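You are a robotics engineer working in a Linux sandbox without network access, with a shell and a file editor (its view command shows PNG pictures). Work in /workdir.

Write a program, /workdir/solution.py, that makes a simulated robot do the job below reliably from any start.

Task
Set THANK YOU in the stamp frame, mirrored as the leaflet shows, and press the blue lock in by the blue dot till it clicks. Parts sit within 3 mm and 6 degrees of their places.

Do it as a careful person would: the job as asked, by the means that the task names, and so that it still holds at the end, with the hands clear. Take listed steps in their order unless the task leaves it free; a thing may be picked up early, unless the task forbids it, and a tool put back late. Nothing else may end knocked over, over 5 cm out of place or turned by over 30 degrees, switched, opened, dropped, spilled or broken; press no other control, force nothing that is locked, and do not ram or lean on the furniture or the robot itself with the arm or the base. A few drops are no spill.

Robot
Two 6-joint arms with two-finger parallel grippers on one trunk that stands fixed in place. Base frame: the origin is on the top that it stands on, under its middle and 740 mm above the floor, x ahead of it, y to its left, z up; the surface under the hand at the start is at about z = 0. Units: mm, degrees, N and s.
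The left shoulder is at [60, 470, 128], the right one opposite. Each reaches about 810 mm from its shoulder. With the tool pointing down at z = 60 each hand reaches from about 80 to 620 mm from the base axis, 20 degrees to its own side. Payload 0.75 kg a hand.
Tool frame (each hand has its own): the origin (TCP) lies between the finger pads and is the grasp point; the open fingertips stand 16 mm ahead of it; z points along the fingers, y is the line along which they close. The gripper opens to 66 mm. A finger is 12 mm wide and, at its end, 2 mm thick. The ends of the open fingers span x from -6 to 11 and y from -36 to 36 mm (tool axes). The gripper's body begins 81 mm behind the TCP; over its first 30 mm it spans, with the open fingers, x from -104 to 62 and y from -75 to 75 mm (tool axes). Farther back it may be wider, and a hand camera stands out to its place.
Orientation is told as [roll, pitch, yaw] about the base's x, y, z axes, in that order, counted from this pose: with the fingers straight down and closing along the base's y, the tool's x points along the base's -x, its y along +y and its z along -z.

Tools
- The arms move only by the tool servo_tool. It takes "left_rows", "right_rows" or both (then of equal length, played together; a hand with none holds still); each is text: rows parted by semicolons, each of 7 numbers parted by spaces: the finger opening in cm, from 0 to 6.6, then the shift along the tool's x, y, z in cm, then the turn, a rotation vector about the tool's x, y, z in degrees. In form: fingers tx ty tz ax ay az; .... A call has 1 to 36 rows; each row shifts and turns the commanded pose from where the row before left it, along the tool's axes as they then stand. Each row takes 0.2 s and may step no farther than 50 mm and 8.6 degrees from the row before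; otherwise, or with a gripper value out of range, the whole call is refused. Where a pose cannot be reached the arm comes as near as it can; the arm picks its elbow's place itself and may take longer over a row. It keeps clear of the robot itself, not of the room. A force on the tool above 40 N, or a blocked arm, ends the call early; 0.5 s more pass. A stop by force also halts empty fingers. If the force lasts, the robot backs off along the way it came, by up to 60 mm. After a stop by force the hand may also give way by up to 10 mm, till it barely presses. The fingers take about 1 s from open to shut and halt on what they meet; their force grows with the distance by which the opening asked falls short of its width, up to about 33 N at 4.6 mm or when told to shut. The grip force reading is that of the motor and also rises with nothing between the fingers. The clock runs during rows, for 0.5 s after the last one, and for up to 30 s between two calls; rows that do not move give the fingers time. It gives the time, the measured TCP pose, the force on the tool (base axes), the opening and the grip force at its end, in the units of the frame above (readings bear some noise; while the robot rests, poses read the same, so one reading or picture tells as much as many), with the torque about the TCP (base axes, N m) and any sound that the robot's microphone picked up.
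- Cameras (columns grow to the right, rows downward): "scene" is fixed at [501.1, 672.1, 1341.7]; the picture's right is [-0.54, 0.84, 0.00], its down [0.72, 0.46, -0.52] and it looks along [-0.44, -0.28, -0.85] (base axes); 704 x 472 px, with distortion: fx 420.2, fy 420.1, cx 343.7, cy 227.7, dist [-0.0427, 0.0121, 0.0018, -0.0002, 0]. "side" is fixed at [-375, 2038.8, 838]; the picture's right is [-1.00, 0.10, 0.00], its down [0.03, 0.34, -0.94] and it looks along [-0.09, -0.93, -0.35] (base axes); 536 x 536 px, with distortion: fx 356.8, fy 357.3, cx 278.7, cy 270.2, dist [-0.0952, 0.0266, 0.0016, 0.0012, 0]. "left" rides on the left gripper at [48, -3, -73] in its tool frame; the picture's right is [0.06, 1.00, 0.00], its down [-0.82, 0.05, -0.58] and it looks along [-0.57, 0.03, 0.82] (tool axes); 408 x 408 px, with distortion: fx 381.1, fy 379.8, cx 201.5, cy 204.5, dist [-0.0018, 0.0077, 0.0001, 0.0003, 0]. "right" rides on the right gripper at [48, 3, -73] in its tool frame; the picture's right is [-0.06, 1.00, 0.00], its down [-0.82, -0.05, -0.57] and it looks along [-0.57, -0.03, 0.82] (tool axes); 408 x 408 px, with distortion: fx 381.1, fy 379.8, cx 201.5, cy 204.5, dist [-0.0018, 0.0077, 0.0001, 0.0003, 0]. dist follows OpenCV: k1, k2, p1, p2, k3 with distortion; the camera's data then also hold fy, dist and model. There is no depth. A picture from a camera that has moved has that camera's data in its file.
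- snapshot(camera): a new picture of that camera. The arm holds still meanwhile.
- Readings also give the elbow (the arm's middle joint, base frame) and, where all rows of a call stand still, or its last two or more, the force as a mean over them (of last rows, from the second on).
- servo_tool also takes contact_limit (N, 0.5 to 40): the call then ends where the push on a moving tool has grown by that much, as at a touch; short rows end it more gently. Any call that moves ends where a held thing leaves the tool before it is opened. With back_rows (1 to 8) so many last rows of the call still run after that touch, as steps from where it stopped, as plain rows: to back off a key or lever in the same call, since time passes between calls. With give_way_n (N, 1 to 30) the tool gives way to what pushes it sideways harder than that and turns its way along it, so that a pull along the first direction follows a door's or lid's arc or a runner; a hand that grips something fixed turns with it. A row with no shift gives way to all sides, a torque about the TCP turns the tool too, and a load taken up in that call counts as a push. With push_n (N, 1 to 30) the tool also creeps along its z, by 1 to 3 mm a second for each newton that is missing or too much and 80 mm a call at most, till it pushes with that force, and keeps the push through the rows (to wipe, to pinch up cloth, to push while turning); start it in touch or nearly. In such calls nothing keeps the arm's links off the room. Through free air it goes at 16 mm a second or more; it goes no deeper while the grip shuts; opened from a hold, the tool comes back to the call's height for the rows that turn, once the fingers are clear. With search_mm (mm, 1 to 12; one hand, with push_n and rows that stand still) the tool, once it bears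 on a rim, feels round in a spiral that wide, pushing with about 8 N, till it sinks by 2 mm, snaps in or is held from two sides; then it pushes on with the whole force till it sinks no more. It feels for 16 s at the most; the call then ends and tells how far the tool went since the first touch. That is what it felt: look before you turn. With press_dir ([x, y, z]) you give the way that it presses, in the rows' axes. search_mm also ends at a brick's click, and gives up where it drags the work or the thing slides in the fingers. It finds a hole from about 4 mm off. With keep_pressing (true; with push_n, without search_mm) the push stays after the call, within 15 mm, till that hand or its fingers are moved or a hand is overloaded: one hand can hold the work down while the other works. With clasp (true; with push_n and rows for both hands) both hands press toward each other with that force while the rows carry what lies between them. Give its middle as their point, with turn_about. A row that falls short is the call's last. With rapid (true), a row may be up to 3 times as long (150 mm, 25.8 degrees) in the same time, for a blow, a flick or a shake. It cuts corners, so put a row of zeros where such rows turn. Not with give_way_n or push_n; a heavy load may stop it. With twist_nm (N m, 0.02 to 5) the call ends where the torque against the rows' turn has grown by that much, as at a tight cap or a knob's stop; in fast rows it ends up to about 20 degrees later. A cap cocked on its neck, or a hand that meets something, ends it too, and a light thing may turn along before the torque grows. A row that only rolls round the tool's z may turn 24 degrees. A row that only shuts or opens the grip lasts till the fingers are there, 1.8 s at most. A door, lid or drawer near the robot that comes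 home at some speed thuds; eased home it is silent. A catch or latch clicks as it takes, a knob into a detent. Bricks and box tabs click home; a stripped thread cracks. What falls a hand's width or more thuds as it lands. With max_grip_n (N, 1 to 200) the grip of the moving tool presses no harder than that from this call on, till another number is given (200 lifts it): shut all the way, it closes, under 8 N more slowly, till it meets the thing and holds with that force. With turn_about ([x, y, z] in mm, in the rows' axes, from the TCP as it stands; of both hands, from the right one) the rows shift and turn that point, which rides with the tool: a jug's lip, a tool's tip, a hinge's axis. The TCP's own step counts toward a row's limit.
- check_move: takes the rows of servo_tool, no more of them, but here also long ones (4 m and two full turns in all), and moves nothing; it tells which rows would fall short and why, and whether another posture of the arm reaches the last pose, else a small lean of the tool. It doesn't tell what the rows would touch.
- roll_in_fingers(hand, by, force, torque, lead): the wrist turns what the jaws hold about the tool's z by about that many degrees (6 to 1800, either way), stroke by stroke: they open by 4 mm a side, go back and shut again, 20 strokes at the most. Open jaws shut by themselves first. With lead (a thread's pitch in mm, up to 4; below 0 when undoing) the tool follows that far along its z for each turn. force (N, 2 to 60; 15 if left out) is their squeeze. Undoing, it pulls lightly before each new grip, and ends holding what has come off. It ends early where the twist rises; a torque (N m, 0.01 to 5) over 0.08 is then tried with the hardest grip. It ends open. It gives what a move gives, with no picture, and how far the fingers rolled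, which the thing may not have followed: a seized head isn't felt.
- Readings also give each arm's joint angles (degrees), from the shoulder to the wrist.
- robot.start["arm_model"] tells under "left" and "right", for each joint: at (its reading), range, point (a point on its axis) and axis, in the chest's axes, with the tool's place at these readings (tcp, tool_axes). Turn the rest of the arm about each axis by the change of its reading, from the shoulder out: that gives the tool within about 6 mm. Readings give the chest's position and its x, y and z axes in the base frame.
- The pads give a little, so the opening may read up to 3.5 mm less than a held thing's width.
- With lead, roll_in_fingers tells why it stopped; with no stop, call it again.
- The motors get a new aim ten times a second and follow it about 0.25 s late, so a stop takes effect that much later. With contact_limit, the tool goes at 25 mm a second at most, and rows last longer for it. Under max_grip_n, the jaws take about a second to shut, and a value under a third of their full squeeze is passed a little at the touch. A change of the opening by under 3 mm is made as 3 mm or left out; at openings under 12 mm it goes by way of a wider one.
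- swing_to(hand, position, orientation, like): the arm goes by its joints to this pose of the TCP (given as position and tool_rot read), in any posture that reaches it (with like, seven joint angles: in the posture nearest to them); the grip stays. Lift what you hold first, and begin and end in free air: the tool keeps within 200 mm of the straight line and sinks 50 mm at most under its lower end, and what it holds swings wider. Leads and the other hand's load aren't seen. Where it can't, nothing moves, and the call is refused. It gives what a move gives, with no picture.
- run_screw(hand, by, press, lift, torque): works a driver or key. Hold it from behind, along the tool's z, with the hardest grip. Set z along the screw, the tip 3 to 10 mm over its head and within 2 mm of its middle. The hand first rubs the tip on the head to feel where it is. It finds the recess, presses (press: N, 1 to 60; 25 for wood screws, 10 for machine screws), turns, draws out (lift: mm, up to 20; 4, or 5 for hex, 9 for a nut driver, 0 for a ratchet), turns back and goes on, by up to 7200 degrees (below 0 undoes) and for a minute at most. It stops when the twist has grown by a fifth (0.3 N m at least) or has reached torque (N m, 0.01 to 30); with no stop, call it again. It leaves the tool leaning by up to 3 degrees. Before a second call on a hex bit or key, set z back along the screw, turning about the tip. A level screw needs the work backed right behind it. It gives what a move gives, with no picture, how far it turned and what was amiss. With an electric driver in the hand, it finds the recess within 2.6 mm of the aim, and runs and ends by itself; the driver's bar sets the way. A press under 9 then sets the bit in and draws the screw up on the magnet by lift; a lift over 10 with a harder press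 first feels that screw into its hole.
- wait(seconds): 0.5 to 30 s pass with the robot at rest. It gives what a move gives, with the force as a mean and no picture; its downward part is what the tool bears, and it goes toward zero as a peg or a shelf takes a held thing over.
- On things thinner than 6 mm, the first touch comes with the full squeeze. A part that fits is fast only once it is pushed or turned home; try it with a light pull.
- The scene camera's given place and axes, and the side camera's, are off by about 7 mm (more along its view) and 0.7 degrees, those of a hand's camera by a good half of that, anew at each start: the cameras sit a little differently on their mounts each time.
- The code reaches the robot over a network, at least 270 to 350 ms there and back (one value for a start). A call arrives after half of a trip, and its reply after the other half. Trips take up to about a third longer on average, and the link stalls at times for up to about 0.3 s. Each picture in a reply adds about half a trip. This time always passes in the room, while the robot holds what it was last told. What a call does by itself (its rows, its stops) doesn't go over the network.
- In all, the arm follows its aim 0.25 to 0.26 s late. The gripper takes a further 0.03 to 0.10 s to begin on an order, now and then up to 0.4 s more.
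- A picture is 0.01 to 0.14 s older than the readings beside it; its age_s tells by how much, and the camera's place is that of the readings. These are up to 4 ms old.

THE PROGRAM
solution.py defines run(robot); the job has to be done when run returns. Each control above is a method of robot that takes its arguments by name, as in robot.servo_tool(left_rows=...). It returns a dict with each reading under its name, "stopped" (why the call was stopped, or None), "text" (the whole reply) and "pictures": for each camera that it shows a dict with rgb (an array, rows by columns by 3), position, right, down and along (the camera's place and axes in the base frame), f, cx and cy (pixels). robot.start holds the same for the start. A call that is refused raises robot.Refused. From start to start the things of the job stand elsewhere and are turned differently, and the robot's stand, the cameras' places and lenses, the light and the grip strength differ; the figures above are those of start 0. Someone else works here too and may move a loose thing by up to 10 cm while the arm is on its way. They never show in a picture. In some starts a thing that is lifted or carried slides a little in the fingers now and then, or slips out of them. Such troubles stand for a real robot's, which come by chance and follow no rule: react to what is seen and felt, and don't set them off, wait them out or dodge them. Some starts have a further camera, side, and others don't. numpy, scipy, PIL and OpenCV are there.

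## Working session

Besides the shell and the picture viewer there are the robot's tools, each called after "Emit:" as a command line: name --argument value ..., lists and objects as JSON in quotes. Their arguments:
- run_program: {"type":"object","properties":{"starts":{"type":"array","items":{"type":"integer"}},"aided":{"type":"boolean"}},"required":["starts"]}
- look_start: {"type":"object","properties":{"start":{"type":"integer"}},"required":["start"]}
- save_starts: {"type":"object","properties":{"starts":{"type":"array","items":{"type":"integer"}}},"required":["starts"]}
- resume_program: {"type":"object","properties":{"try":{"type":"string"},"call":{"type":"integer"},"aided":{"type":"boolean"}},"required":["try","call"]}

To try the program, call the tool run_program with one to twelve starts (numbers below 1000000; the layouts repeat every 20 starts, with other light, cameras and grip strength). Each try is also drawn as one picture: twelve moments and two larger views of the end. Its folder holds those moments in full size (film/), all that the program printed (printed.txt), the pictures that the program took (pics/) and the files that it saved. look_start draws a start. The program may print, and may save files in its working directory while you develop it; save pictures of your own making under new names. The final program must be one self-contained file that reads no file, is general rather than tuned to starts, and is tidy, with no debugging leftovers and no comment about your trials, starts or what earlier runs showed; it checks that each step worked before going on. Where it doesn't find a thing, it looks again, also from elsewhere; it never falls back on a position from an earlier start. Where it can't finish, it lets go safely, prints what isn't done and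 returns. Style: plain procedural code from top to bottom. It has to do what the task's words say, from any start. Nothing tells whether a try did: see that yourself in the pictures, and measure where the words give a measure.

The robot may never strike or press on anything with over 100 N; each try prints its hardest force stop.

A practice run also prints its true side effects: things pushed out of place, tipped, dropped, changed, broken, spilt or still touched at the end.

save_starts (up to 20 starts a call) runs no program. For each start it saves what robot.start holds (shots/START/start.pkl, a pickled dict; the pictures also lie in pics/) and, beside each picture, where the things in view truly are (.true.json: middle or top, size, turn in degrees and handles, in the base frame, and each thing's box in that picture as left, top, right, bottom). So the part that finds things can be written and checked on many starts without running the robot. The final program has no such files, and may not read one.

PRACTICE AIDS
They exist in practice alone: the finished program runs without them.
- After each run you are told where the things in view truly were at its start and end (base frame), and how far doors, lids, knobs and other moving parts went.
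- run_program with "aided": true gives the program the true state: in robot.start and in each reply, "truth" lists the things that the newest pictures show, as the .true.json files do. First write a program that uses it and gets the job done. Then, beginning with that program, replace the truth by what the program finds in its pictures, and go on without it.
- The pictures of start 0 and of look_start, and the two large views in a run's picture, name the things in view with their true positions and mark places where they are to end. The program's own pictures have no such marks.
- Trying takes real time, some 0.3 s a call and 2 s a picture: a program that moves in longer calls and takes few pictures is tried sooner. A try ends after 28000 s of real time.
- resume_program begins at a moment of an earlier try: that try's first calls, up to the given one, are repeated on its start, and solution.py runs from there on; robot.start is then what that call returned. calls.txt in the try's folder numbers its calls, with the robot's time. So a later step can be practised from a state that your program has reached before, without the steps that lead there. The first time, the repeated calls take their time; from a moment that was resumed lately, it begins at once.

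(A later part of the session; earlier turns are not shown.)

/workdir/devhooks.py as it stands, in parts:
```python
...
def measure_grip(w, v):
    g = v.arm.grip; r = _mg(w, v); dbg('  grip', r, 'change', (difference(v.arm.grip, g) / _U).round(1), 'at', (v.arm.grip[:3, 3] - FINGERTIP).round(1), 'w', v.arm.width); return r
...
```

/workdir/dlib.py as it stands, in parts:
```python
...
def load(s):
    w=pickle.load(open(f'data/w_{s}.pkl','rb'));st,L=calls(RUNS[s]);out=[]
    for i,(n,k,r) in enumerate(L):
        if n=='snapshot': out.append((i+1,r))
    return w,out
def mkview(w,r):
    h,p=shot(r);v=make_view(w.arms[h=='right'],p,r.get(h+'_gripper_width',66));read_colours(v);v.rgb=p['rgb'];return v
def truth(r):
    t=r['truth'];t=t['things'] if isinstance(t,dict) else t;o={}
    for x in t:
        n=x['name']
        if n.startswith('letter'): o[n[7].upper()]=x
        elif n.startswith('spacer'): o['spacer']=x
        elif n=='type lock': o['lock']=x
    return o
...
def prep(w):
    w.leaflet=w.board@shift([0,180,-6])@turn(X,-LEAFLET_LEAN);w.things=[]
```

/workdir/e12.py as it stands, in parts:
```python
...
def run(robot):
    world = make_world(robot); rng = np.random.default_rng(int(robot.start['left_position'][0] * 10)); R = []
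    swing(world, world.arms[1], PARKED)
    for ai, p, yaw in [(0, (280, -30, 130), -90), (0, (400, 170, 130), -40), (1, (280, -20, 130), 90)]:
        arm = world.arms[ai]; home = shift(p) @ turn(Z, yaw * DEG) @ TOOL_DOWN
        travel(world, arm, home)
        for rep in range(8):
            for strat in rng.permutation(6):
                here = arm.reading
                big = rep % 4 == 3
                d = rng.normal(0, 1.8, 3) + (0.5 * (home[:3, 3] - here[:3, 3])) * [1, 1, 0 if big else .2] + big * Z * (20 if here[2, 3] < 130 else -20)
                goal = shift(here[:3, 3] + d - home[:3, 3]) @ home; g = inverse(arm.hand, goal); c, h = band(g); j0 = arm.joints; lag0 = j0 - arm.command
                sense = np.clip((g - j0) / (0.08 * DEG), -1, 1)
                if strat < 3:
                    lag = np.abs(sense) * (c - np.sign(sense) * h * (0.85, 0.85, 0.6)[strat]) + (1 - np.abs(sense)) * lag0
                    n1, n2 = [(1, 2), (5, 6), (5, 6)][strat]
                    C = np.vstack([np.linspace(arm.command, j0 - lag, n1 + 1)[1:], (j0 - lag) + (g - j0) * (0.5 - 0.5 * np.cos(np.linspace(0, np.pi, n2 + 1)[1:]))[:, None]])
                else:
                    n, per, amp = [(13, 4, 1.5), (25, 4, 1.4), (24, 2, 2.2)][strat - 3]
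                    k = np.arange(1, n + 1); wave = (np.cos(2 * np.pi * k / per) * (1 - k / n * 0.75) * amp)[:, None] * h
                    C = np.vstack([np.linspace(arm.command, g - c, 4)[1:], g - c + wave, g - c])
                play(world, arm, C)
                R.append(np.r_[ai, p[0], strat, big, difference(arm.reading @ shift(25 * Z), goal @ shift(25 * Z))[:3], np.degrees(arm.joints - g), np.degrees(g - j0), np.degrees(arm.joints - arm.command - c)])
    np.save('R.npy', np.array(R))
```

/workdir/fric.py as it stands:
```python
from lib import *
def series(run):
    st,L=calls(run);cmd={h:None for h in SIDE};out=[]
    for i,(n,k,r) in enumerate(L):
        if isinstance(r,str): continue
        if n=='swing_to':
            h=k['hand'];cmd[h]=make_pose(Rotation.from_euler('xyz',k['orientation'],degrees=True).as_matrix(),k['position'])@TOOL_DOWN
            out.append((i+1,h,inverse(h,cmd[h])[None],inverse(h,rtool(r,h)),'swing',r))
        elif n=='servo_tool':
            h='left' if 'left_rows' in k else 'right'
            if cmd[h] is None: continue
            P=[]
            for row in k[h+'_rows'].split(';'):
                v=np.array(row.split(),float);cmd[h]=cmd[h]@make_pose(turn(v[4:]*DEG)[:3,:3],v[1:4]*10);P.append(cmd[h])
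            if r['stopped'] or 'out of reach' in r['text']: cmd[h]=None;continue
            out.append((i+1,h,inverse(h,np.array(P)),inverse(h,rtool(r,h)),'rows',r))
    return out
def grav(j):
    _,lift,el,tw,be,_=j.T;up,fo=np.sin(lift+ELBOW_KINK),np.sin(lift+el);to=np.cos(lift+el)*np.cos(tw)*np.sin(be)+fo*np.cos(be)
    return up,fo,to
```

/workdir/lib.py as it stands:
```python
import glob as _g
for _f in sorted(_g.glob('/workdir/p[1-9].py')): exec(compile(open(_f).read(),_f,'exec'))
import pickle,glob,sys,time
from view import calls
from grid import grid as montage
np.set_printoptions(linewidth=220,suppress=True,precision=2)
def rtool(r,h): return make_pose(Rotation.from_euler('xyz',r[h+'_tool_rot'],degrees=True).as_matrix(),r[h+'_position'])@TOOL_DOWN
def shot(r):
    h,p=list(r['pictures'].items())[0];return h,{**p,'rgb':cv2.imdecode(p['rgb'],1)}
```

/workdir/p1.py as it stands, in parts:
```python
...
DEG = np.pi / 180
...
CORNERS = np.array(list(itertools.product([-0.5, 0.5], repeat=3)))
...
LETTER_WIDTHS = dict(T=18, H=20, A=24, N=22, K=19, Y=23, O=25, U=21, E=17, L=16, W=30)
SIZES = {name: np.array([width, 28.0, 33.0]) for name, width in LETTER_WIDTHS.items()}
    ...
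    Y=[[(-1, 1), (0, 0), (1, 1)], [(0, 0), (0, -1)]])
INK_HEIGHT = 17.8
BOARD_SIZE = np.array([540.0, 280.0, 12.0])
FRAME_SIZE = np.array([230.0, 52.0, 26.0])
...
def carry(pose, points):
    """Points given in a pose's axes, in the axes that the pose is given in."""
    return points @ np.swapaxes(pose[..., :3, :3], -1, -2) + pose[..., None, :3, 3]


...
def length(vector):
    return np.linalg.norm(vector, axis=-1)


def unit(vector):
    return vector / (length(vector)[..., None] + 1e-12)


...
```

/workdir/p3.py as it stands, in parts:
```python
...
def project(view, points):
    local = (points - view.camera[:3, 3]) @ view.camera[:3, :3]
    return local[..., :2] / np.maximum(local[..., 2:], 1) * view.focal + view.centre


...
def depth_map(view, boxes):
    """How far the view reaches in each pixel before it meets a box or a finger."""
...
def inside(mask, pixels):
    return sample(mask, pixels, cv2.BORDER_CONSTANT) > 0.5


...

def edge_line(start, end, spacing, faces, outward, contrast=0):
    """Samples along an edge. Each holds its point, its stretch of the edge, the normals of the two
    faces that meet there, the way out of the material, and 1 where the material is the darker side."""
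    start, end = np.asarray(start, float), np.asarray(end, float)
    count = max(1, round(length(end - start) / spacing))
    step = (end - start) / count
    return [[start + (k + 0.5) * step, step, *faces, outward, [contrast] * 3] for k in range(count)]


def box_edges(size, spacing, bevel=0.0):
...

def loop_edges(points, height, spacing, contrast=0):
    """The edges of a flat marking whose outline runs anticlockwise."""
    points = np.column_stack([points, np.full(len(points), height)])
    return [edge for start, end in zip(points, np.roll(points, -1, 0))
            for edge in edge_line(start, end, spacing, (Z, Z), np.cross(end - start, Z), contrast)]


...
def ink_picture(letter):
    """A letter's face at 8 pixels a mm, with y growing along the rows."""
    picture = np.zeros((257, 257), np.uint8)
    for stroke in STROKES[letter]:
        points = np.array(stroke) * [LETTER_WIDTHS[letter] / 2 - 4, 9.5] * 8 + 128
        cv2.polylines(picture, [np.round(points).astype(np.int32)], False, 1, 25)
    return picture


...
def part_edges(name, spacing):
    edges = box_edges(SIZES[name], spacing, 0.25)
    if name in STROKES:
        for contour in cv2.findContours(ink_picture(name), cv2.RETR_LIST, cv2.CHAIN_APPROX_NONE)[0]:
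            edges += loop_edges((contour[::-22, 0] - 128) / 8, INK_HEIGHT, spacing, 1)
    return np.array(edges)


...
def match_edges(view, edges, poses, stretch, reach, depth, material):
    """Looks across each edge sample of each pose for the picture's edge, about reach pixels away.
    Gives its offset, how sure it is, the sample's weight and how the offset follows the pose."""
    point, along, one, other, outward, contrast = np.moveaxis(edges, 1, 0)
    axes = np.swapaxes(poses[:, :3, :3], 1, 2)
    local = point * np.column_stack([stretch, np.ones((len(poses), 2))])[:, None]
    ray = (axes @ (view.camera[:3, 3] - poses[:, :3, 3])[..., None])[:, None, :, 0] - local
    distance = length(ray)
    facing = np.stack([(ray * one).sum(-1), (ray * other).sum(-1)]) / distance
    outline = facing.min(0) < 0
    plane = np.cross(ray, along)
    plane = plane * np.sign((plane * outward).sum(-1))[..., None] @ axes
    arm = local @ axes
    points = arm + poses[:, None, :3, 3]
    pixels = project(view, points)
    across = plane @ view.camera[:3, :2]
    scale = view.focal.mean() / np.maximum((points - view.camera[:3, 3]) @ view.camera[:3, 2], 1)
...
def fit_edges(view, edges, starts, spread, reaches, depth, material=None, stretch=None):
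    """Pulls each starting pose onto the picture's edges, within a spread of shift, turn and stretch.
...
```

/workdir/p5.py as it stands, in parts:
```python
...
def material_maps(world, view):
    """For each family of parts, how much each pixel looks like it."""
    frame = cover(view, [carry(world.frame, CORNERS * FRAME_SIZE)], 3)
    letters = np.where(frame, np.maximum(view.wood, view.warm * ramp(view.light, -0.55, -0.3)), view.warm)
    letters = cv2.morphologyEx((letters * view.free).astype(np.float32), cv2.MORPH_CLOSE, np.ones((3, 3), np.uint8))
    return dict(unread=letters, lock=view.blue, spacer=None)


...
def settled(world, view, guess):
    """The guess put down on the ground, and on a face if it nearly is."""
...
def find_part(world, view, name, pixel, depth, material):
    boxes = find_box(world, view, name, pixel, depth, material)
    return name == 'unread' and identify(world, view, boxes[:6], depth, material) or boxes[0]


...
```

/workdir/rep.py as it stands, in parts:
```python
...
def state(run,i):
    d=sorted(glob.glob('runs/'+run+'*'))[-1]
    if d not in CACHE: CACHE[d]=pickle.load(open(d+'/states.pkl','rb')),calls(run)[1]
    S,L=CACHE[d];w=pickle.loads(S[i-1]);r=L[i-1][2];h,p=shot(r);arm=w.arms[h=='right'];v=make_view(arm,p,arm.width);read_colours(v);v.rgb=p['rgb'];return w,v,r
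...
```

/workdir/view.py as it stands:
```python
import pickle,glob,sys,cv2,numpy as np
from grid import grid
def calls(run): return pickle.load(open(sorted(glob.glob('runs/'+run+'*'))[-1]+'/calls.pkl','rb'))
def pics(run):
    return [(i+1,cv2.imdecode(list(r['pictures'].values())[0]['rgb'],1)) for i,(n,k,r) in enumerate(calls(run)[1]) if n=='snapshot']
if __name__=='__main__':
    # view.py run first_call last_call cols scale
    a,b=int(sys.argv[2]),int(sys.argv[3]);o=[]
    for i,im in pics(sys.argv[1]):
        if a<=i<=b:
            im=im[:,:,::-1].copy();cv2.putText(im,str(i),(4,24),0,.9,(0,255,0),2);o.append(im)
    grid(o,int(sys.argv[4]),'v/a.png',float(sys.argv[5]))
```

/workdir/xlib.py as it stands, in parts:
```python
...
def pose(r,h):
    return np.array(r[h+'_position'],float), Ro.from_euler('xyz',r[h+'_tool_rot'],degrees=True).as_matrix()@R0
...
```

Emit:
run_program --starts '[40,41]'

```text
start 40: the program ran to its end; ended at 25 s after 9 calls; force stops 0; side effects: none; picture: runs/012_start40/film.png
truly, at the start (base frame, mm): letter u block middle [494.0, 59.0, 29.0], turned -6.0 degrees; letter o block middle [428.0, -172.0, 29.0], turned -119.0 degrees; letter y block middle [361.0, -197.0, 29.0], turned -13.0 degrees; spacer block middle [445.0, 99.0, 26.0], turned 57.0 degrees; letter k block middle [191.0, -207.0, 17.0], turned -16.0 degrees; letter n block middle [346.0, 259.0, 29.0], turned 82.0 degrees; letter a block middle [409.0, 53.0, 29.0], turned -164.0 degrees; letter h block middle [435.0, 145.0, 29.0], turned -82.0 degrees; letter t block middle [485.0, -15.0, 29.0], turned 173.0 degrees; type lock middle [421.0, -30.0, 20.0], turned 109.0 degrees; letter l block middle [360.0, -120.0, 29.0],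 turned -82.0 degrees; letter e block middle [360.0, 180.0, 29.0], turned -82.0 degrees; stamp frame middle [280.0, 30.0, 25.0], turned -90.0 degrees; type board middle [355.0, 30.0, 10.0], turned -90.0 degrees; letter w block middle [435.0, -85.0, 29.0], turned -86.0 degrees; yellow tea towel middle [363.0, -392.0, 8.0], its own corners [[211.0, -347.0, 1.0], [213.0, -478.0, 1.0], [258.0, -437.0, 6.0], [424.0, -284.0, 1.0]], 35% lying open
truly, at the end (base frame, mm): letter u block middle [494.0, 59.0, 29.0], turned -6.0 degrees; letter o block middle [428.0, -172.0, 29.0], turned -119.0 degrees; letter y block middle [361.0, -197.0, 29.0], turned -13.0 degrees; spacer block middle [445.0, 99.0, 26.0], turned 57.0 degrees; letter k block middle [191.0, -207.0, 17.0], turned -16.0 degrees; letter n block middle [346.0, 259.0, 29.0], turned 82.0 degrees; letter a block middle [409.0, 53.0, 29.0], turned -164.0 degrees; letter h block middle [435.0, 145.0, 29.0], turned -82.0 degrees; letter t block middle [485.0, -15.0, 29.0], turned 173.0 degrees; type lock middle [421.0, -30.0, 20.0], turned 109.0 degrees; stamp frame middle [280.0, 30.0, 25.0], turned -90.0 degrees; type board middle [355.0, 30.0, 10.0], turned -90.0 degrees; letter l block middle [360.0, -120.0, 29.0], turned -82.0 degrees; letter w block middle [435.0, -85.0, 29.0], turned -86.0 degrees; yellow tea towel middle [363.0, -392.0, 8.0], its own corners [[211.0, -347.0, 1.0], [213.0, -478.0, 1.0], [258.0, -437.0, 6.0], [424.0, -284.0, 1.0]], 35% lying open; letter e block middle [360.0, 180.0, 29.0], turned -82.0 degrees
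Traceback (most recent call last):
  File "solution.py", line 1655, in run
    _run(_Rec(robot))
    ~~~~^^^^^^^^^^^^^
  File "solution.py", line 1614, in run
    play(world, arm, C)
    ~~~~^^^^^^^^^^^^^^^
  File "solution.py", line 303, in play
    note_reply(world, world.robot.servo_tool(**{arm.hand + '_rows': ';'.join(rows[first:first + 36])}, **options))
                      ~~~~~~~~~~~~~~~~~~~~~~^^^^^^^^^^^^^^^^^^^^^^^^^^^^^^^^^^^^^^^^^^^^^^^^^^^^^^^^^^^^^^^^^^^^^
  File "solution.py", line 1632, in call
    r = getattr(s._r, name)(**kw)
Refused: row 5 steps farther than a row can; nothing moved

calls 9 pics 0 cpu 0

start 41: the program ran to its end; ended at 23 s after 8 calls; force stops 0; side effects: none; picture: runs/012_start41/film.png
truly, at the start (base frame, mm): letter u block middle [383.0, 224.0, 29.0], turned -175.0 degrees; letter o block middle [446.0, -190.0, 29.0], turned 15.0 degrees; letter y block middle [492.0, -1.0, 29.0], turned 155.0 degrees; spacer block middle [362.0, 29.0, 26.0], turned 95.0 degrees; letter k block middle [203.0, -79.0, 17.0], turned -8.0 degrees; letter n block middle [285.0, 293.0, 29.0], turned 28.0 degrees; letter a block middle [418.0, 134.0, 29.0], turned 23.0 degrees; letter h block middle [446.0, 187.0, 29.0], turned -34.0 degrees; letter t block middle [494.0, 100.0, 29.0], turned 12.0 degrees; type lock middle [456.0, 46.0, 20.0], turned 22.0 degrees; letter e block middle [360.0, 180.0, 29.0], turned -82.0 degrees; letter l block middle [360.0, -120.0, 29.0], turned -82.0 degrees; stamp frame middle [280.0, 30.0, 25.0], turned -90.0 degrees; letter w block middle [435.0, -85.0, 29.0], turned -86.0 degrees; type board middle [355.0, 30.0, 10.0], turned -90.0 degrees; leaflet middle [625.0, 30.0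, 133.0], turned -90.0 degrees
truly, at the end (base frame, mm): letter u block middle [383.0, 224.0, 29.0], turned -175.0 degrees; letter o block middle [446.0, -190.0, 29.0], turned 15.0 degrees; letter y block middle [492.0, -1.0, 29.0], turned 155.0 degrees; letter k block middle [203.0, -79.0, 17.0], turned -8.0 degrees; letter n block middle [285.0, 293.0, 29.0], turned 28.0 degrees; letter a block middle [418.0, 134.0, 29.0], turned 23.0 degrees; letter h block middle [446.0, 187.0, 29.0], turned -34.0 degrees; letter t block middle [494.0, 100.0, 29.0], turned 12.0 degrees; type lock middle [456.0, 46.0, 20.0], turned 22.0 degrees; stamp frame middle [280.0, 30.0, 25.0], turned -90.0 degrees; type board middle [355.0, 30.0, 10.0], turned -90.0 degrees; letter l block middle [360.0, -120.0, 29.0], turned -82.0 degrees; letter w block middle [435.0, -85.0, 29.0], turned -86.0 degrees; yellow tea towel middle [363.0, -392.0, 8.0], its own corners [[211.0, -347.0, 1.0], [213.0, -478.0, 1.0], [258.0, -437.0, 6.0], [424.0, -284.0, 1.0]], 35% lying open; letter e block middle [360.0, 180.0, 29.0], turned -82.0 degrees; leaflet middle [625.0, 30.0, 133.0], turned -90.0 degrees
Traceback (most recent call last):
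  File "solution.py", line 1655, in run
    _run(_Rec(robot))
    ~~~~^^^^^^^^^^^^^
  File "solution.py", line 1614, in run
    play(world, arm, C)
    ~~~~^^^^^^^^^^^^^^^
  File "solution.py", line 303, in play
    note_reply(world, world.robot.servo_tool(**{arm.hand + '_rows': ';'.join(rows[first:first + 36])}, **options))
                      ~~~~~~~~~~~~~~~~~~~~~~^^^^^^^^^^^^^^^^^^^^^^^^^^^^^^^^^^^^^^^^^^^^^^^^^^^^^^^^^^^^^^^^^^^^^
  File "solution.py", line 1632, in call
    r = getattr(s._r, name)(**kw)
Refused: row 5 steps farther than a row can; nothing moved

calls 8 pics 0 cpu 0
```

```bash
cd /workdir && sed -i 's/(24, 2, 2.2)/(31, 6, 1.25)/' e12.py && cat p[1-9].py e12.py devtail.py > solution.py
cat > t6.py <<'E'
import numpy as np,glob,sys
np.set_printoptions(linewidth=220,suppress=True,precision=2)
for f in sorted(glob.glob(f'runs/{sys.argv[1]}*/R.npy')):
    R=np.load(f);print(f)
    for s in np.unique(R[:,2]):
        for big in (0,1):
            r=R[(R[:,2]==s)&(R[:,3]==big)];e=r[:,4:7]
            # scatter about each posture's mean
            sc=np.vstack([r[(r[:,0]==a)&(r[:,1]==x)][:,4:7]-r[(r[:,0]==a)&(r[:,1]==x)][:,4:7].mean(0) for a,x in {tuple(k) for k in r[:,:2]}])
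            print(int(s),'big' if big else 'sm ','rms',np.sqrt((e**2).mean(0)),'scatter',sc.std(0) if not big else '','joint rms',np.sqrt((r[:,7:13]**2).mean(0)),'overshoot',(r[:,7:13]*np.sign(r[:,13:19])).mean(0))
E
```

```text
(no output)
```

Emit:
run_program --starts '[40]'

```text
start 40: the program ran to its end; ended at 644 s after 150 calls; force stops 0; side effects: none; picture: runs/013_start40/film.png
truly, at the start (base frame, mm): letter u block middle [494.0, 59.0, 29.0], turned -6.0 degrees; letter o block middle [428.0, -172.0, 29.0], turned -119.0 degrees; letter y block middle [361.0, -197.0, 29.0], turned -13.0 degrees; spacer block middle [445.0, 99.0, 26.0], turned 57.0 degrees; letter k block middle [191.0, -207.0, 17.0], turned -16.0 degrees; letter n block middle [346.0, 259.0, 29.0], turned 82.0 degrees; letter a block middle [409.0, 53.0, 29.0], turned -164.0 degrees; letter h block middle [435.0, 145.0, 29.0], turned -82.0 degrees; letter t block middle [485.0, -15.0, 29.0], turned 173.0 degrees; type lock middle [421.0, -30.0, 20.0], turned 109.0 degrees; letter l block middle [360.0, -120.0, 29.0], turned -82.0 degrees; letter e block middle [360.0, 180.0, 29.0], turned -82.0 degrees; stamp frame middle [280.0, 30.0, 25.0], turned -90.0 degrees; type board middle [355.0, 30.0, 10.0], turned -90.0 degrees; letter w block middle [435.0, -85.0, 29.0], turned -86.0 degrees; yellow tea towel middle [363.0, -392.0, 8.0], its own corners [[211.0, -347.0, 1.0], [213.0, -478.0, 1.0], [258.0, -437.0, 6.0], [424.0, -284.0, 1.0]], 35% lying open
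truly, at the end (base frame, mm): letter u block middle [494.0, 59.0, 29.0], turned -6.0 degrees; letter o block middle [428.0, -172.0, 29.0], turned -119.0 degrees; letter y block middle [361.0, -197.0, 29.0], turned -13.0 degrees; spacer block middle [445.0, 99.0, 26.0], turned 57.0 degrees; letter k block middle [191.0, -207.0, 17.0], turned -16.0 degrees; letter n block middle [346.0, 259.0, 29.0], turned 82.0 degrees; letter a block middle [409.0, 53.0, 29.0], turned -164.0 degrees; letter h block middle [435.0, 145.0, 29.0], turned -82.0 degrees; letter t block middle [485.0, -15.0, 29.0], turned 173.0 degrees; type lock middle [421.0, -30.0, 20.0], turned 109.0 degrees; stamp frame middle [280.0, 30.0, 25.0], turned -90.0 degrees; type board middle [355.0, 30.0, 10.0], turned -90.0 degrees; letter l block middle [360.0, -120.0, 29.0], turned -82.0 degrees; letter w block middle [435.0, -85.0, 29.0], turned -86.0 degrees; letter e block middle [360.0, 180.0, 29.0], turned -82.0 degrees; leaflet middle [628.0, 17.0, 133.0], turned -91.0 degrees
calls 150 pics 0 cpu 1
```

```bash
cd /workdir && python t6.py 013
```

```text
runs/013_start40/R.npy
0 sm  rms [0.62 1.15 2.01] scatter [0.49 1.01 1.85] joint rms [0.13 0.29 0.38 0.14 0.33 0.16] overshoot [ 0.01 -0.18  0.01  0.04  0.02 -0.01]
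0 big rms [1.3  0.83 1.25] scatter  joint rms [0.19 0.16 0.32 0.16 0.38 0.23] overshoot [-0.15 -0.11  0.19  0.14  0.19 -0.1 ]
1 sm  rms [1.1  1.15 1.88] scatter [0.75 1.04 1.56] joint rms [0.13 0.26 0.4  0.12 0.39 0.17] overshoot [-0.06 -0.18 -0.04  0.02  0.03  0.02]
1 big rms [1.29 1.79 2.  ] scatter  joint rms [0.26 0.27 0.48 0.16 0.36 0.27] overshoot [ 0.01 -0.16  0.04  0.03  0.12 -0.05]
2 sm  rms [0.95 1.53 3.04] scatter [0.5  1.25 2.84] joint rms [0.19 0.42 0.49 0.07 0.37 0.18] overshoot [-0.11 -0.32  0.02 -0.    0.03 -0.1 ]
2 big rms [1.18 1.96 3.23] scatter  joint rms [0.27 0.4  0.61 0.13 0.45 0.31] overshoot [-0.09 -0.26 -0.46  0.11 -0.29 -0.09]
3 sm  rms [1.37 1.25 2.15] scatter [0.52 0.74 2.03] joint rms [0.17 0.22 0.41 0.11 0.22 0.2 ] overshoot [-0.1  -0.15  0.02 -0.02 -0.04 -0.07]
3 big rms [1.45 1.54 2.7 ] scatter  joint rms [0.21 0.3  0.52 0.11 0.27 0.19] overshoot [-0.1  -0.21 -0.45  0.01 -0.24 -0.11]
4 sm  rms [1.12 1.4  2.18] scatter [0.52 0.85 2.06] joint rms [0.17 0.28 0.35 0.07 0.18 0.21] overshoot [-0.09 -0.16  0.02 -0.02 -0.   -0.1 ]
4 big rms [1.31 1.3  2.97] scatter  joint rms [0.23 0.34 0.2  0.08 0.25 0.25] overshoot [-0.15 -0.24 -0.02  0.05 -0.07 -0.17]
5 sm  rms [1.1  1.31 2.07] scatter [0.44 0.53 1.18] joint rms [0.17 0.28 0.34 0.08 0.27 0.23] overshoot [-0.07 -0.17 -0.05 -0.04 -0.01 -0.09]
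5 big rms [1.45 1.61 1.48] scatter  joint rms [0.23 0.21 0.43 0.05 0.32 0.27] overshoot [-0.15  0.1   0.06 -0.01 -0.08 -0.17]
```

```bash
cd /workdir && cat > t5.py <<'E'
from fric import *
runs=[r[5:] for r in sorted(glob.glob('runs/009*')+glob.glob('runs/010*')+glob.glob('runs/011*')+glob.glob('runs/013*'))]
D=[]
for run in runs:
    prev={}
    for i,h,C,j,kind,r in series(run):
        if h in prev and kind=='rows' and not(run[:3]=='011' and i>122) and len(C)<13:
            mv=np.degrees(j-prev[h]);last=np.degrees(C[-1]-C[max(0,len(C)-3)]) if len(C)>1 else mv
            D.append(np.r_[mv,np.degrees(j-C[-1]),grav(j),np.degrees(j),last,run[:3] in('011','013')])
        prev[h]=j
D=np.array(D)
for near in (0,1):
  for k in range(6):
    for sg in (1,-1):
        d=D[(D[:,k]*sg>(.3 if near else 2))&(D[:,21+k]*sg>0)&(D[:,-1]==near)]
        g=.6*d[:,12]+.36*d[:,13]+.1*d[:,14]-.7
        A=np.c_[np.ones(len(d)),g] if k==1 else np.c_[np.ones(len(d)),(d[:,17]-80)/40] if k==2 else np.c_[np.ones(len(d)),d[:,14]] if k==4 else np.ones((len(d),1))
        x=np.linalg.lstsq(A,d[:,6+k],rcond=None)[0];print('near' if near else 'far ',k,sg,len(d),x,'sd %.2f'%np.std(d[:,6+k]-A@x),end=' | ')
    print()
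E
python t5.py
```

```text
far  0 1 100 [-0.18] sd 0.15 | far  0 -1 109 [0.16] sd 0.14 | 
far  1 1 114 [0.21 0.92] sd 0.24 | far  1 -1 112 [2.47 2.69] sd 0.20 | 
far  2 1 119 [-0.14  0.06] sd 0.29 | far  2 -1 121 [0.84 0.12] sd 0.43 | 
far  3 1 87 [-0.16] sd 0.24 | far  3 -1 100 [0.35] sd 0.22 | 
far  4 1 107 [-0.24  0.05] sd 0.25 | far  4 -1 103 [0.21 0.13] sd 0.24 | 
far  5 1 130 [-0.28] sd 0.26 | far  5 -1 115 [0.25] sd 0.24 | 
near 0 1 24 [-0.09] sd 0.23 | near 0 -1 15 [0.16] sd 0.15 | 
near 1 1 30 [0.1  0.91] sd 0.22 | near 1 -1 28 [2.37 1.88] sd 0.20 | 
near 2 1 45 [ 0.14 -0.23] sd 0.38 | near 2 -1 53 [ 1.04 -0.24] sd 0.38 | 
near 3 1 22 [-0.13] sd 0.18 | near 3 -1 24 [0.28] sd 0.26 | 
near 4 1 49 [-0.36  0.75] sd 0.28 | near 4 -1 45 [-0.09  0.68] sd 0.32 | 
near 5 1 22 [-0.06] sd 0.28 | near 5 -1 30 [0.21] sd 0.21 | 
```

```bash
cd /workdir && cat > t7.py <<'E'
from rep import *
o=[]
for i in (101,112,122,125):
    w,v,r=state('011',i)
    if i==101: measure_grip(w,v);g=v.arm.grip
    v.arm.grip=g
    k=3;im=cv2.resize(v.rgb[...,::-1],None,fx=k,fy=k,interpolation=cv2.INTER_CUBIC);im=(255*(im/255.)**.6).astype(np.uint8)
    e=part_edges('H',2);P=project(v,carry(v.tool@g,e[:,0]))*k+1
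    for p,f in zip(P,inside(v.free,(P/k)[None])[0]): cv2.circle(im,(int(p[0]),int(p[1])),2,(0,255,0) if f else (0,0,255),-1)
    o.append(im[120:680,330:900])
cv2.imwrite('v/a.png',np.vstack([np.hstack(o[:2]),np.hstack(o[2:])]))
E
python t7.py
```

```text
(no output)
```

View /workdir/v/a.png

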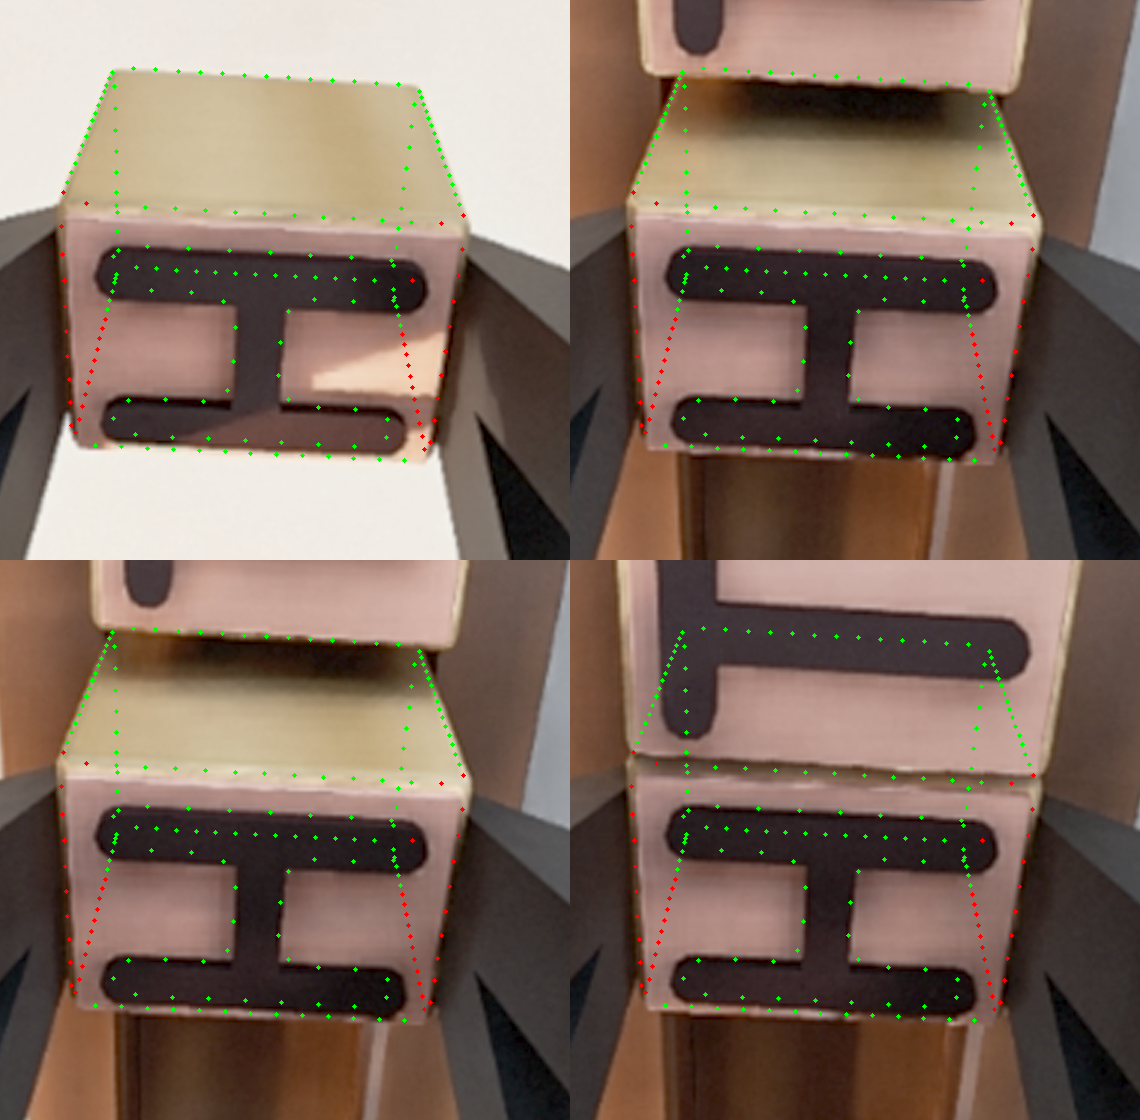

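```bash
cd /workdir && python - <<'E'
s=open('p3.py').read()
s=s.replace('''def edge_line(start, end, spacing, faces, outward, contrast=0):
    """Samples along an edge. Each holds its point, its stretch of the edge, the normals of the two
    faces that meet there, the way out of the material, and 1 where the material is the darker side."""''','''def edge_line(start, end, spacing, faces, outward, contrast=0):
    """Samples along an edge. Each holds its point, its stretch of the edge, the normals of the two faces that
    meet there, the way out of the material, 1 where the material is the darker side, and its relief."""''')
s=s.replace("[contrast] * 3] for k in range(count)]","[contrast, 0, 0]] for k in range(count)]")
s=s.replace('''def loop_edges(points, height, spacing, contrast=0):''','''def loop_edges(points, height, spacing):''').replace("np.cross(end - start, Z), contrast)]","np.cross(end - start, Z))]")
s=s.replace("""            edges += loop_edges((contour[::-22, 0] - 128) / 8, INK_HEIGHT, spacing, 1)
""","""            outline = np.column_stack([(contour[::-1, 0] - 128) / 8, np.full(len(contour), INK_HEIGHT)])
            along = unit(np.roll(outline, -4, 0) - np.roll(outline, 4, 0)) * spacing / 2
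            edges += [[point, step, Z, Z, np.cross(step, Z), [1, INK_RELIEF, 0]]
                      for point, step in list(zip(outline, along))[::4 * spacing]]
""")
s=s.replace("""    distance = length(ray)
    facing =""","""    local = local - Z * (contrast[:, 1] * ((ray * outward).sum(-1) > 0))[..., None]
    distance = length(ray)
    facing =""")
s=s.replace("[LETTER_WIDTHS[letter] / 2 - 4, 9.5] * 8 + 128","[LETTER_WIDTHS[letter] / 2 - INK_A, INK_B] * 8 + 128").replace("False, 1, 25)","False, 1, INK_W)")
s=s.replace("box_edges(SIZES[name], spacing, 0.25)","box_edges(SIZES[name], spacing, BEVEL)")
open('p3.py','w').write(s)
s=open('p1.py').read()
s=s.replace("INK_HEIGHT = 17.8","INK_HEIGHT, INK_RELIEF = 18.5, 2.0\nINK_A,INK_B,INK_W,BEVEL=4,9.5,25,.25")
open('p1.py','w').write(s)
E
cat > t8.py <<'E'
from rep import *
import lib
cases=[]
for s in (22,24,26,27,31,34,36):
    w,S=load(s);prep(w);off=w.frame[:3,3]-[280,30,25]
    for i,r in S[27:]:
        v=mkview(w,r);M=material_maps(w,v);depth=depth_map(v,[(w.frame,FRAME_SIZE)])
        for n,t in truth(r).items():
            c=np.array(t['centre'])+off
            if len(n)>1 or t['tilt'] or not inside(v.free,project(v,c+CORNERS*34)[None]).all(): continue
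            f=find_part(w,v,'unread',project(v,c),depth,M['unread'])
            if f.name==n: cases.append((v,f,depth,M['unread'],settled(w,v,f).pose[2,3]))
print(len(cases))
def test(**kw):
    vars(lib).update(kw);lib.part_edges.cache_clear();lib.ink_picture.cache_clear();sc=[];dz=[]
    for v,f,d,m,z in cases:
        fit=lib.fit_edges(v,lib.part_edges(f.name,2),f.pose[None],np.r_[3,3,5,.3*DEG,.3*DEG,3*DEG,0],[2,1.5,1,1,.7],d,m);sc.append(fit.score[0]);dz.append(fit.poses[0,2,3]-z)
    print(kw,'score %.3f dz %.2f +- %.2f'%(np.mean(sc),np.mean(dz),np.std(dz)))
base=dict(INK_HEIGHT=18.5,INK_RELIEF=2,INK_A=4,INK_B=9.5,INK_W=25,BEVEL=.25)
test(**base)
for k,vs in dict(INK_HEIGHT=(18,19),INK_RELIEF=(0,1,1.5,2.5),INK_A=(3.75,4.25),INK_B=(9.25,9.75,10),INK_W=(23,27,29),BEVEL=(0,.12,.4)).items():
    for x in vs: vars(lib).update(base);test(**{k:x})
E
python t8.py
```

```text
25
{'INK_HEIGHT': 18.5, 'INK_RELIEF': 2, 'INK_A': 4, 'INK_B': 9.5, 'INK_W': 25, 'BEVEL': 0.25} score 0.630 dz 0.12 +- 1.18
{'INK_HEIGHT': 18} score 0.610 dz 0.10 +- 1.25
{'INK_HEIGHT': 19} score 0.631 dz 0.09 +- 1.07
{'INK_RELIEF': 0} score 0.579 dz 0.21 +- 1.09
{'INK_RELIEF': 1} score 0.611 dz 0.20 +- 1.06
{'INK_RELIEF': 1.5} score 0.628 dz 0.17 +- 1.10
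{'INK_RELIEF': 2.5} score 0.618 dz 0.05 +- 1.28
{'INK_A': 3.75} score 0.583 dz 0.10 +- 1.21
{'INK_A': 4.25} score 0.636 dz 0.43 +- 1.13
{'INK_B': 9.25} score 0.611 dz 0.23 +- 1.19
{'INK_B': 9.75} score 0.625 dz -0.12 +- 1.28
{'INK_B': 10} score 0.594 dz -0.09 +- 1.27
{'INK_W': 23} score 0.604 dz 0.32 +- 1.16
{'INK_W': 27} score 0.619 dz -0.01 +- 1.21
{'INK_W': 29} score 0.578 dz 0.03 +- 1.19
{'BEVEL': 0} score 0.603 dz -1.81 +- 1.39
{'BEVEL': 0.12} score 0.622 dz -0.88 +- 1.28
{'BEVEL': 0.4} score 0.621 dz 1.23 +- 1.21
```

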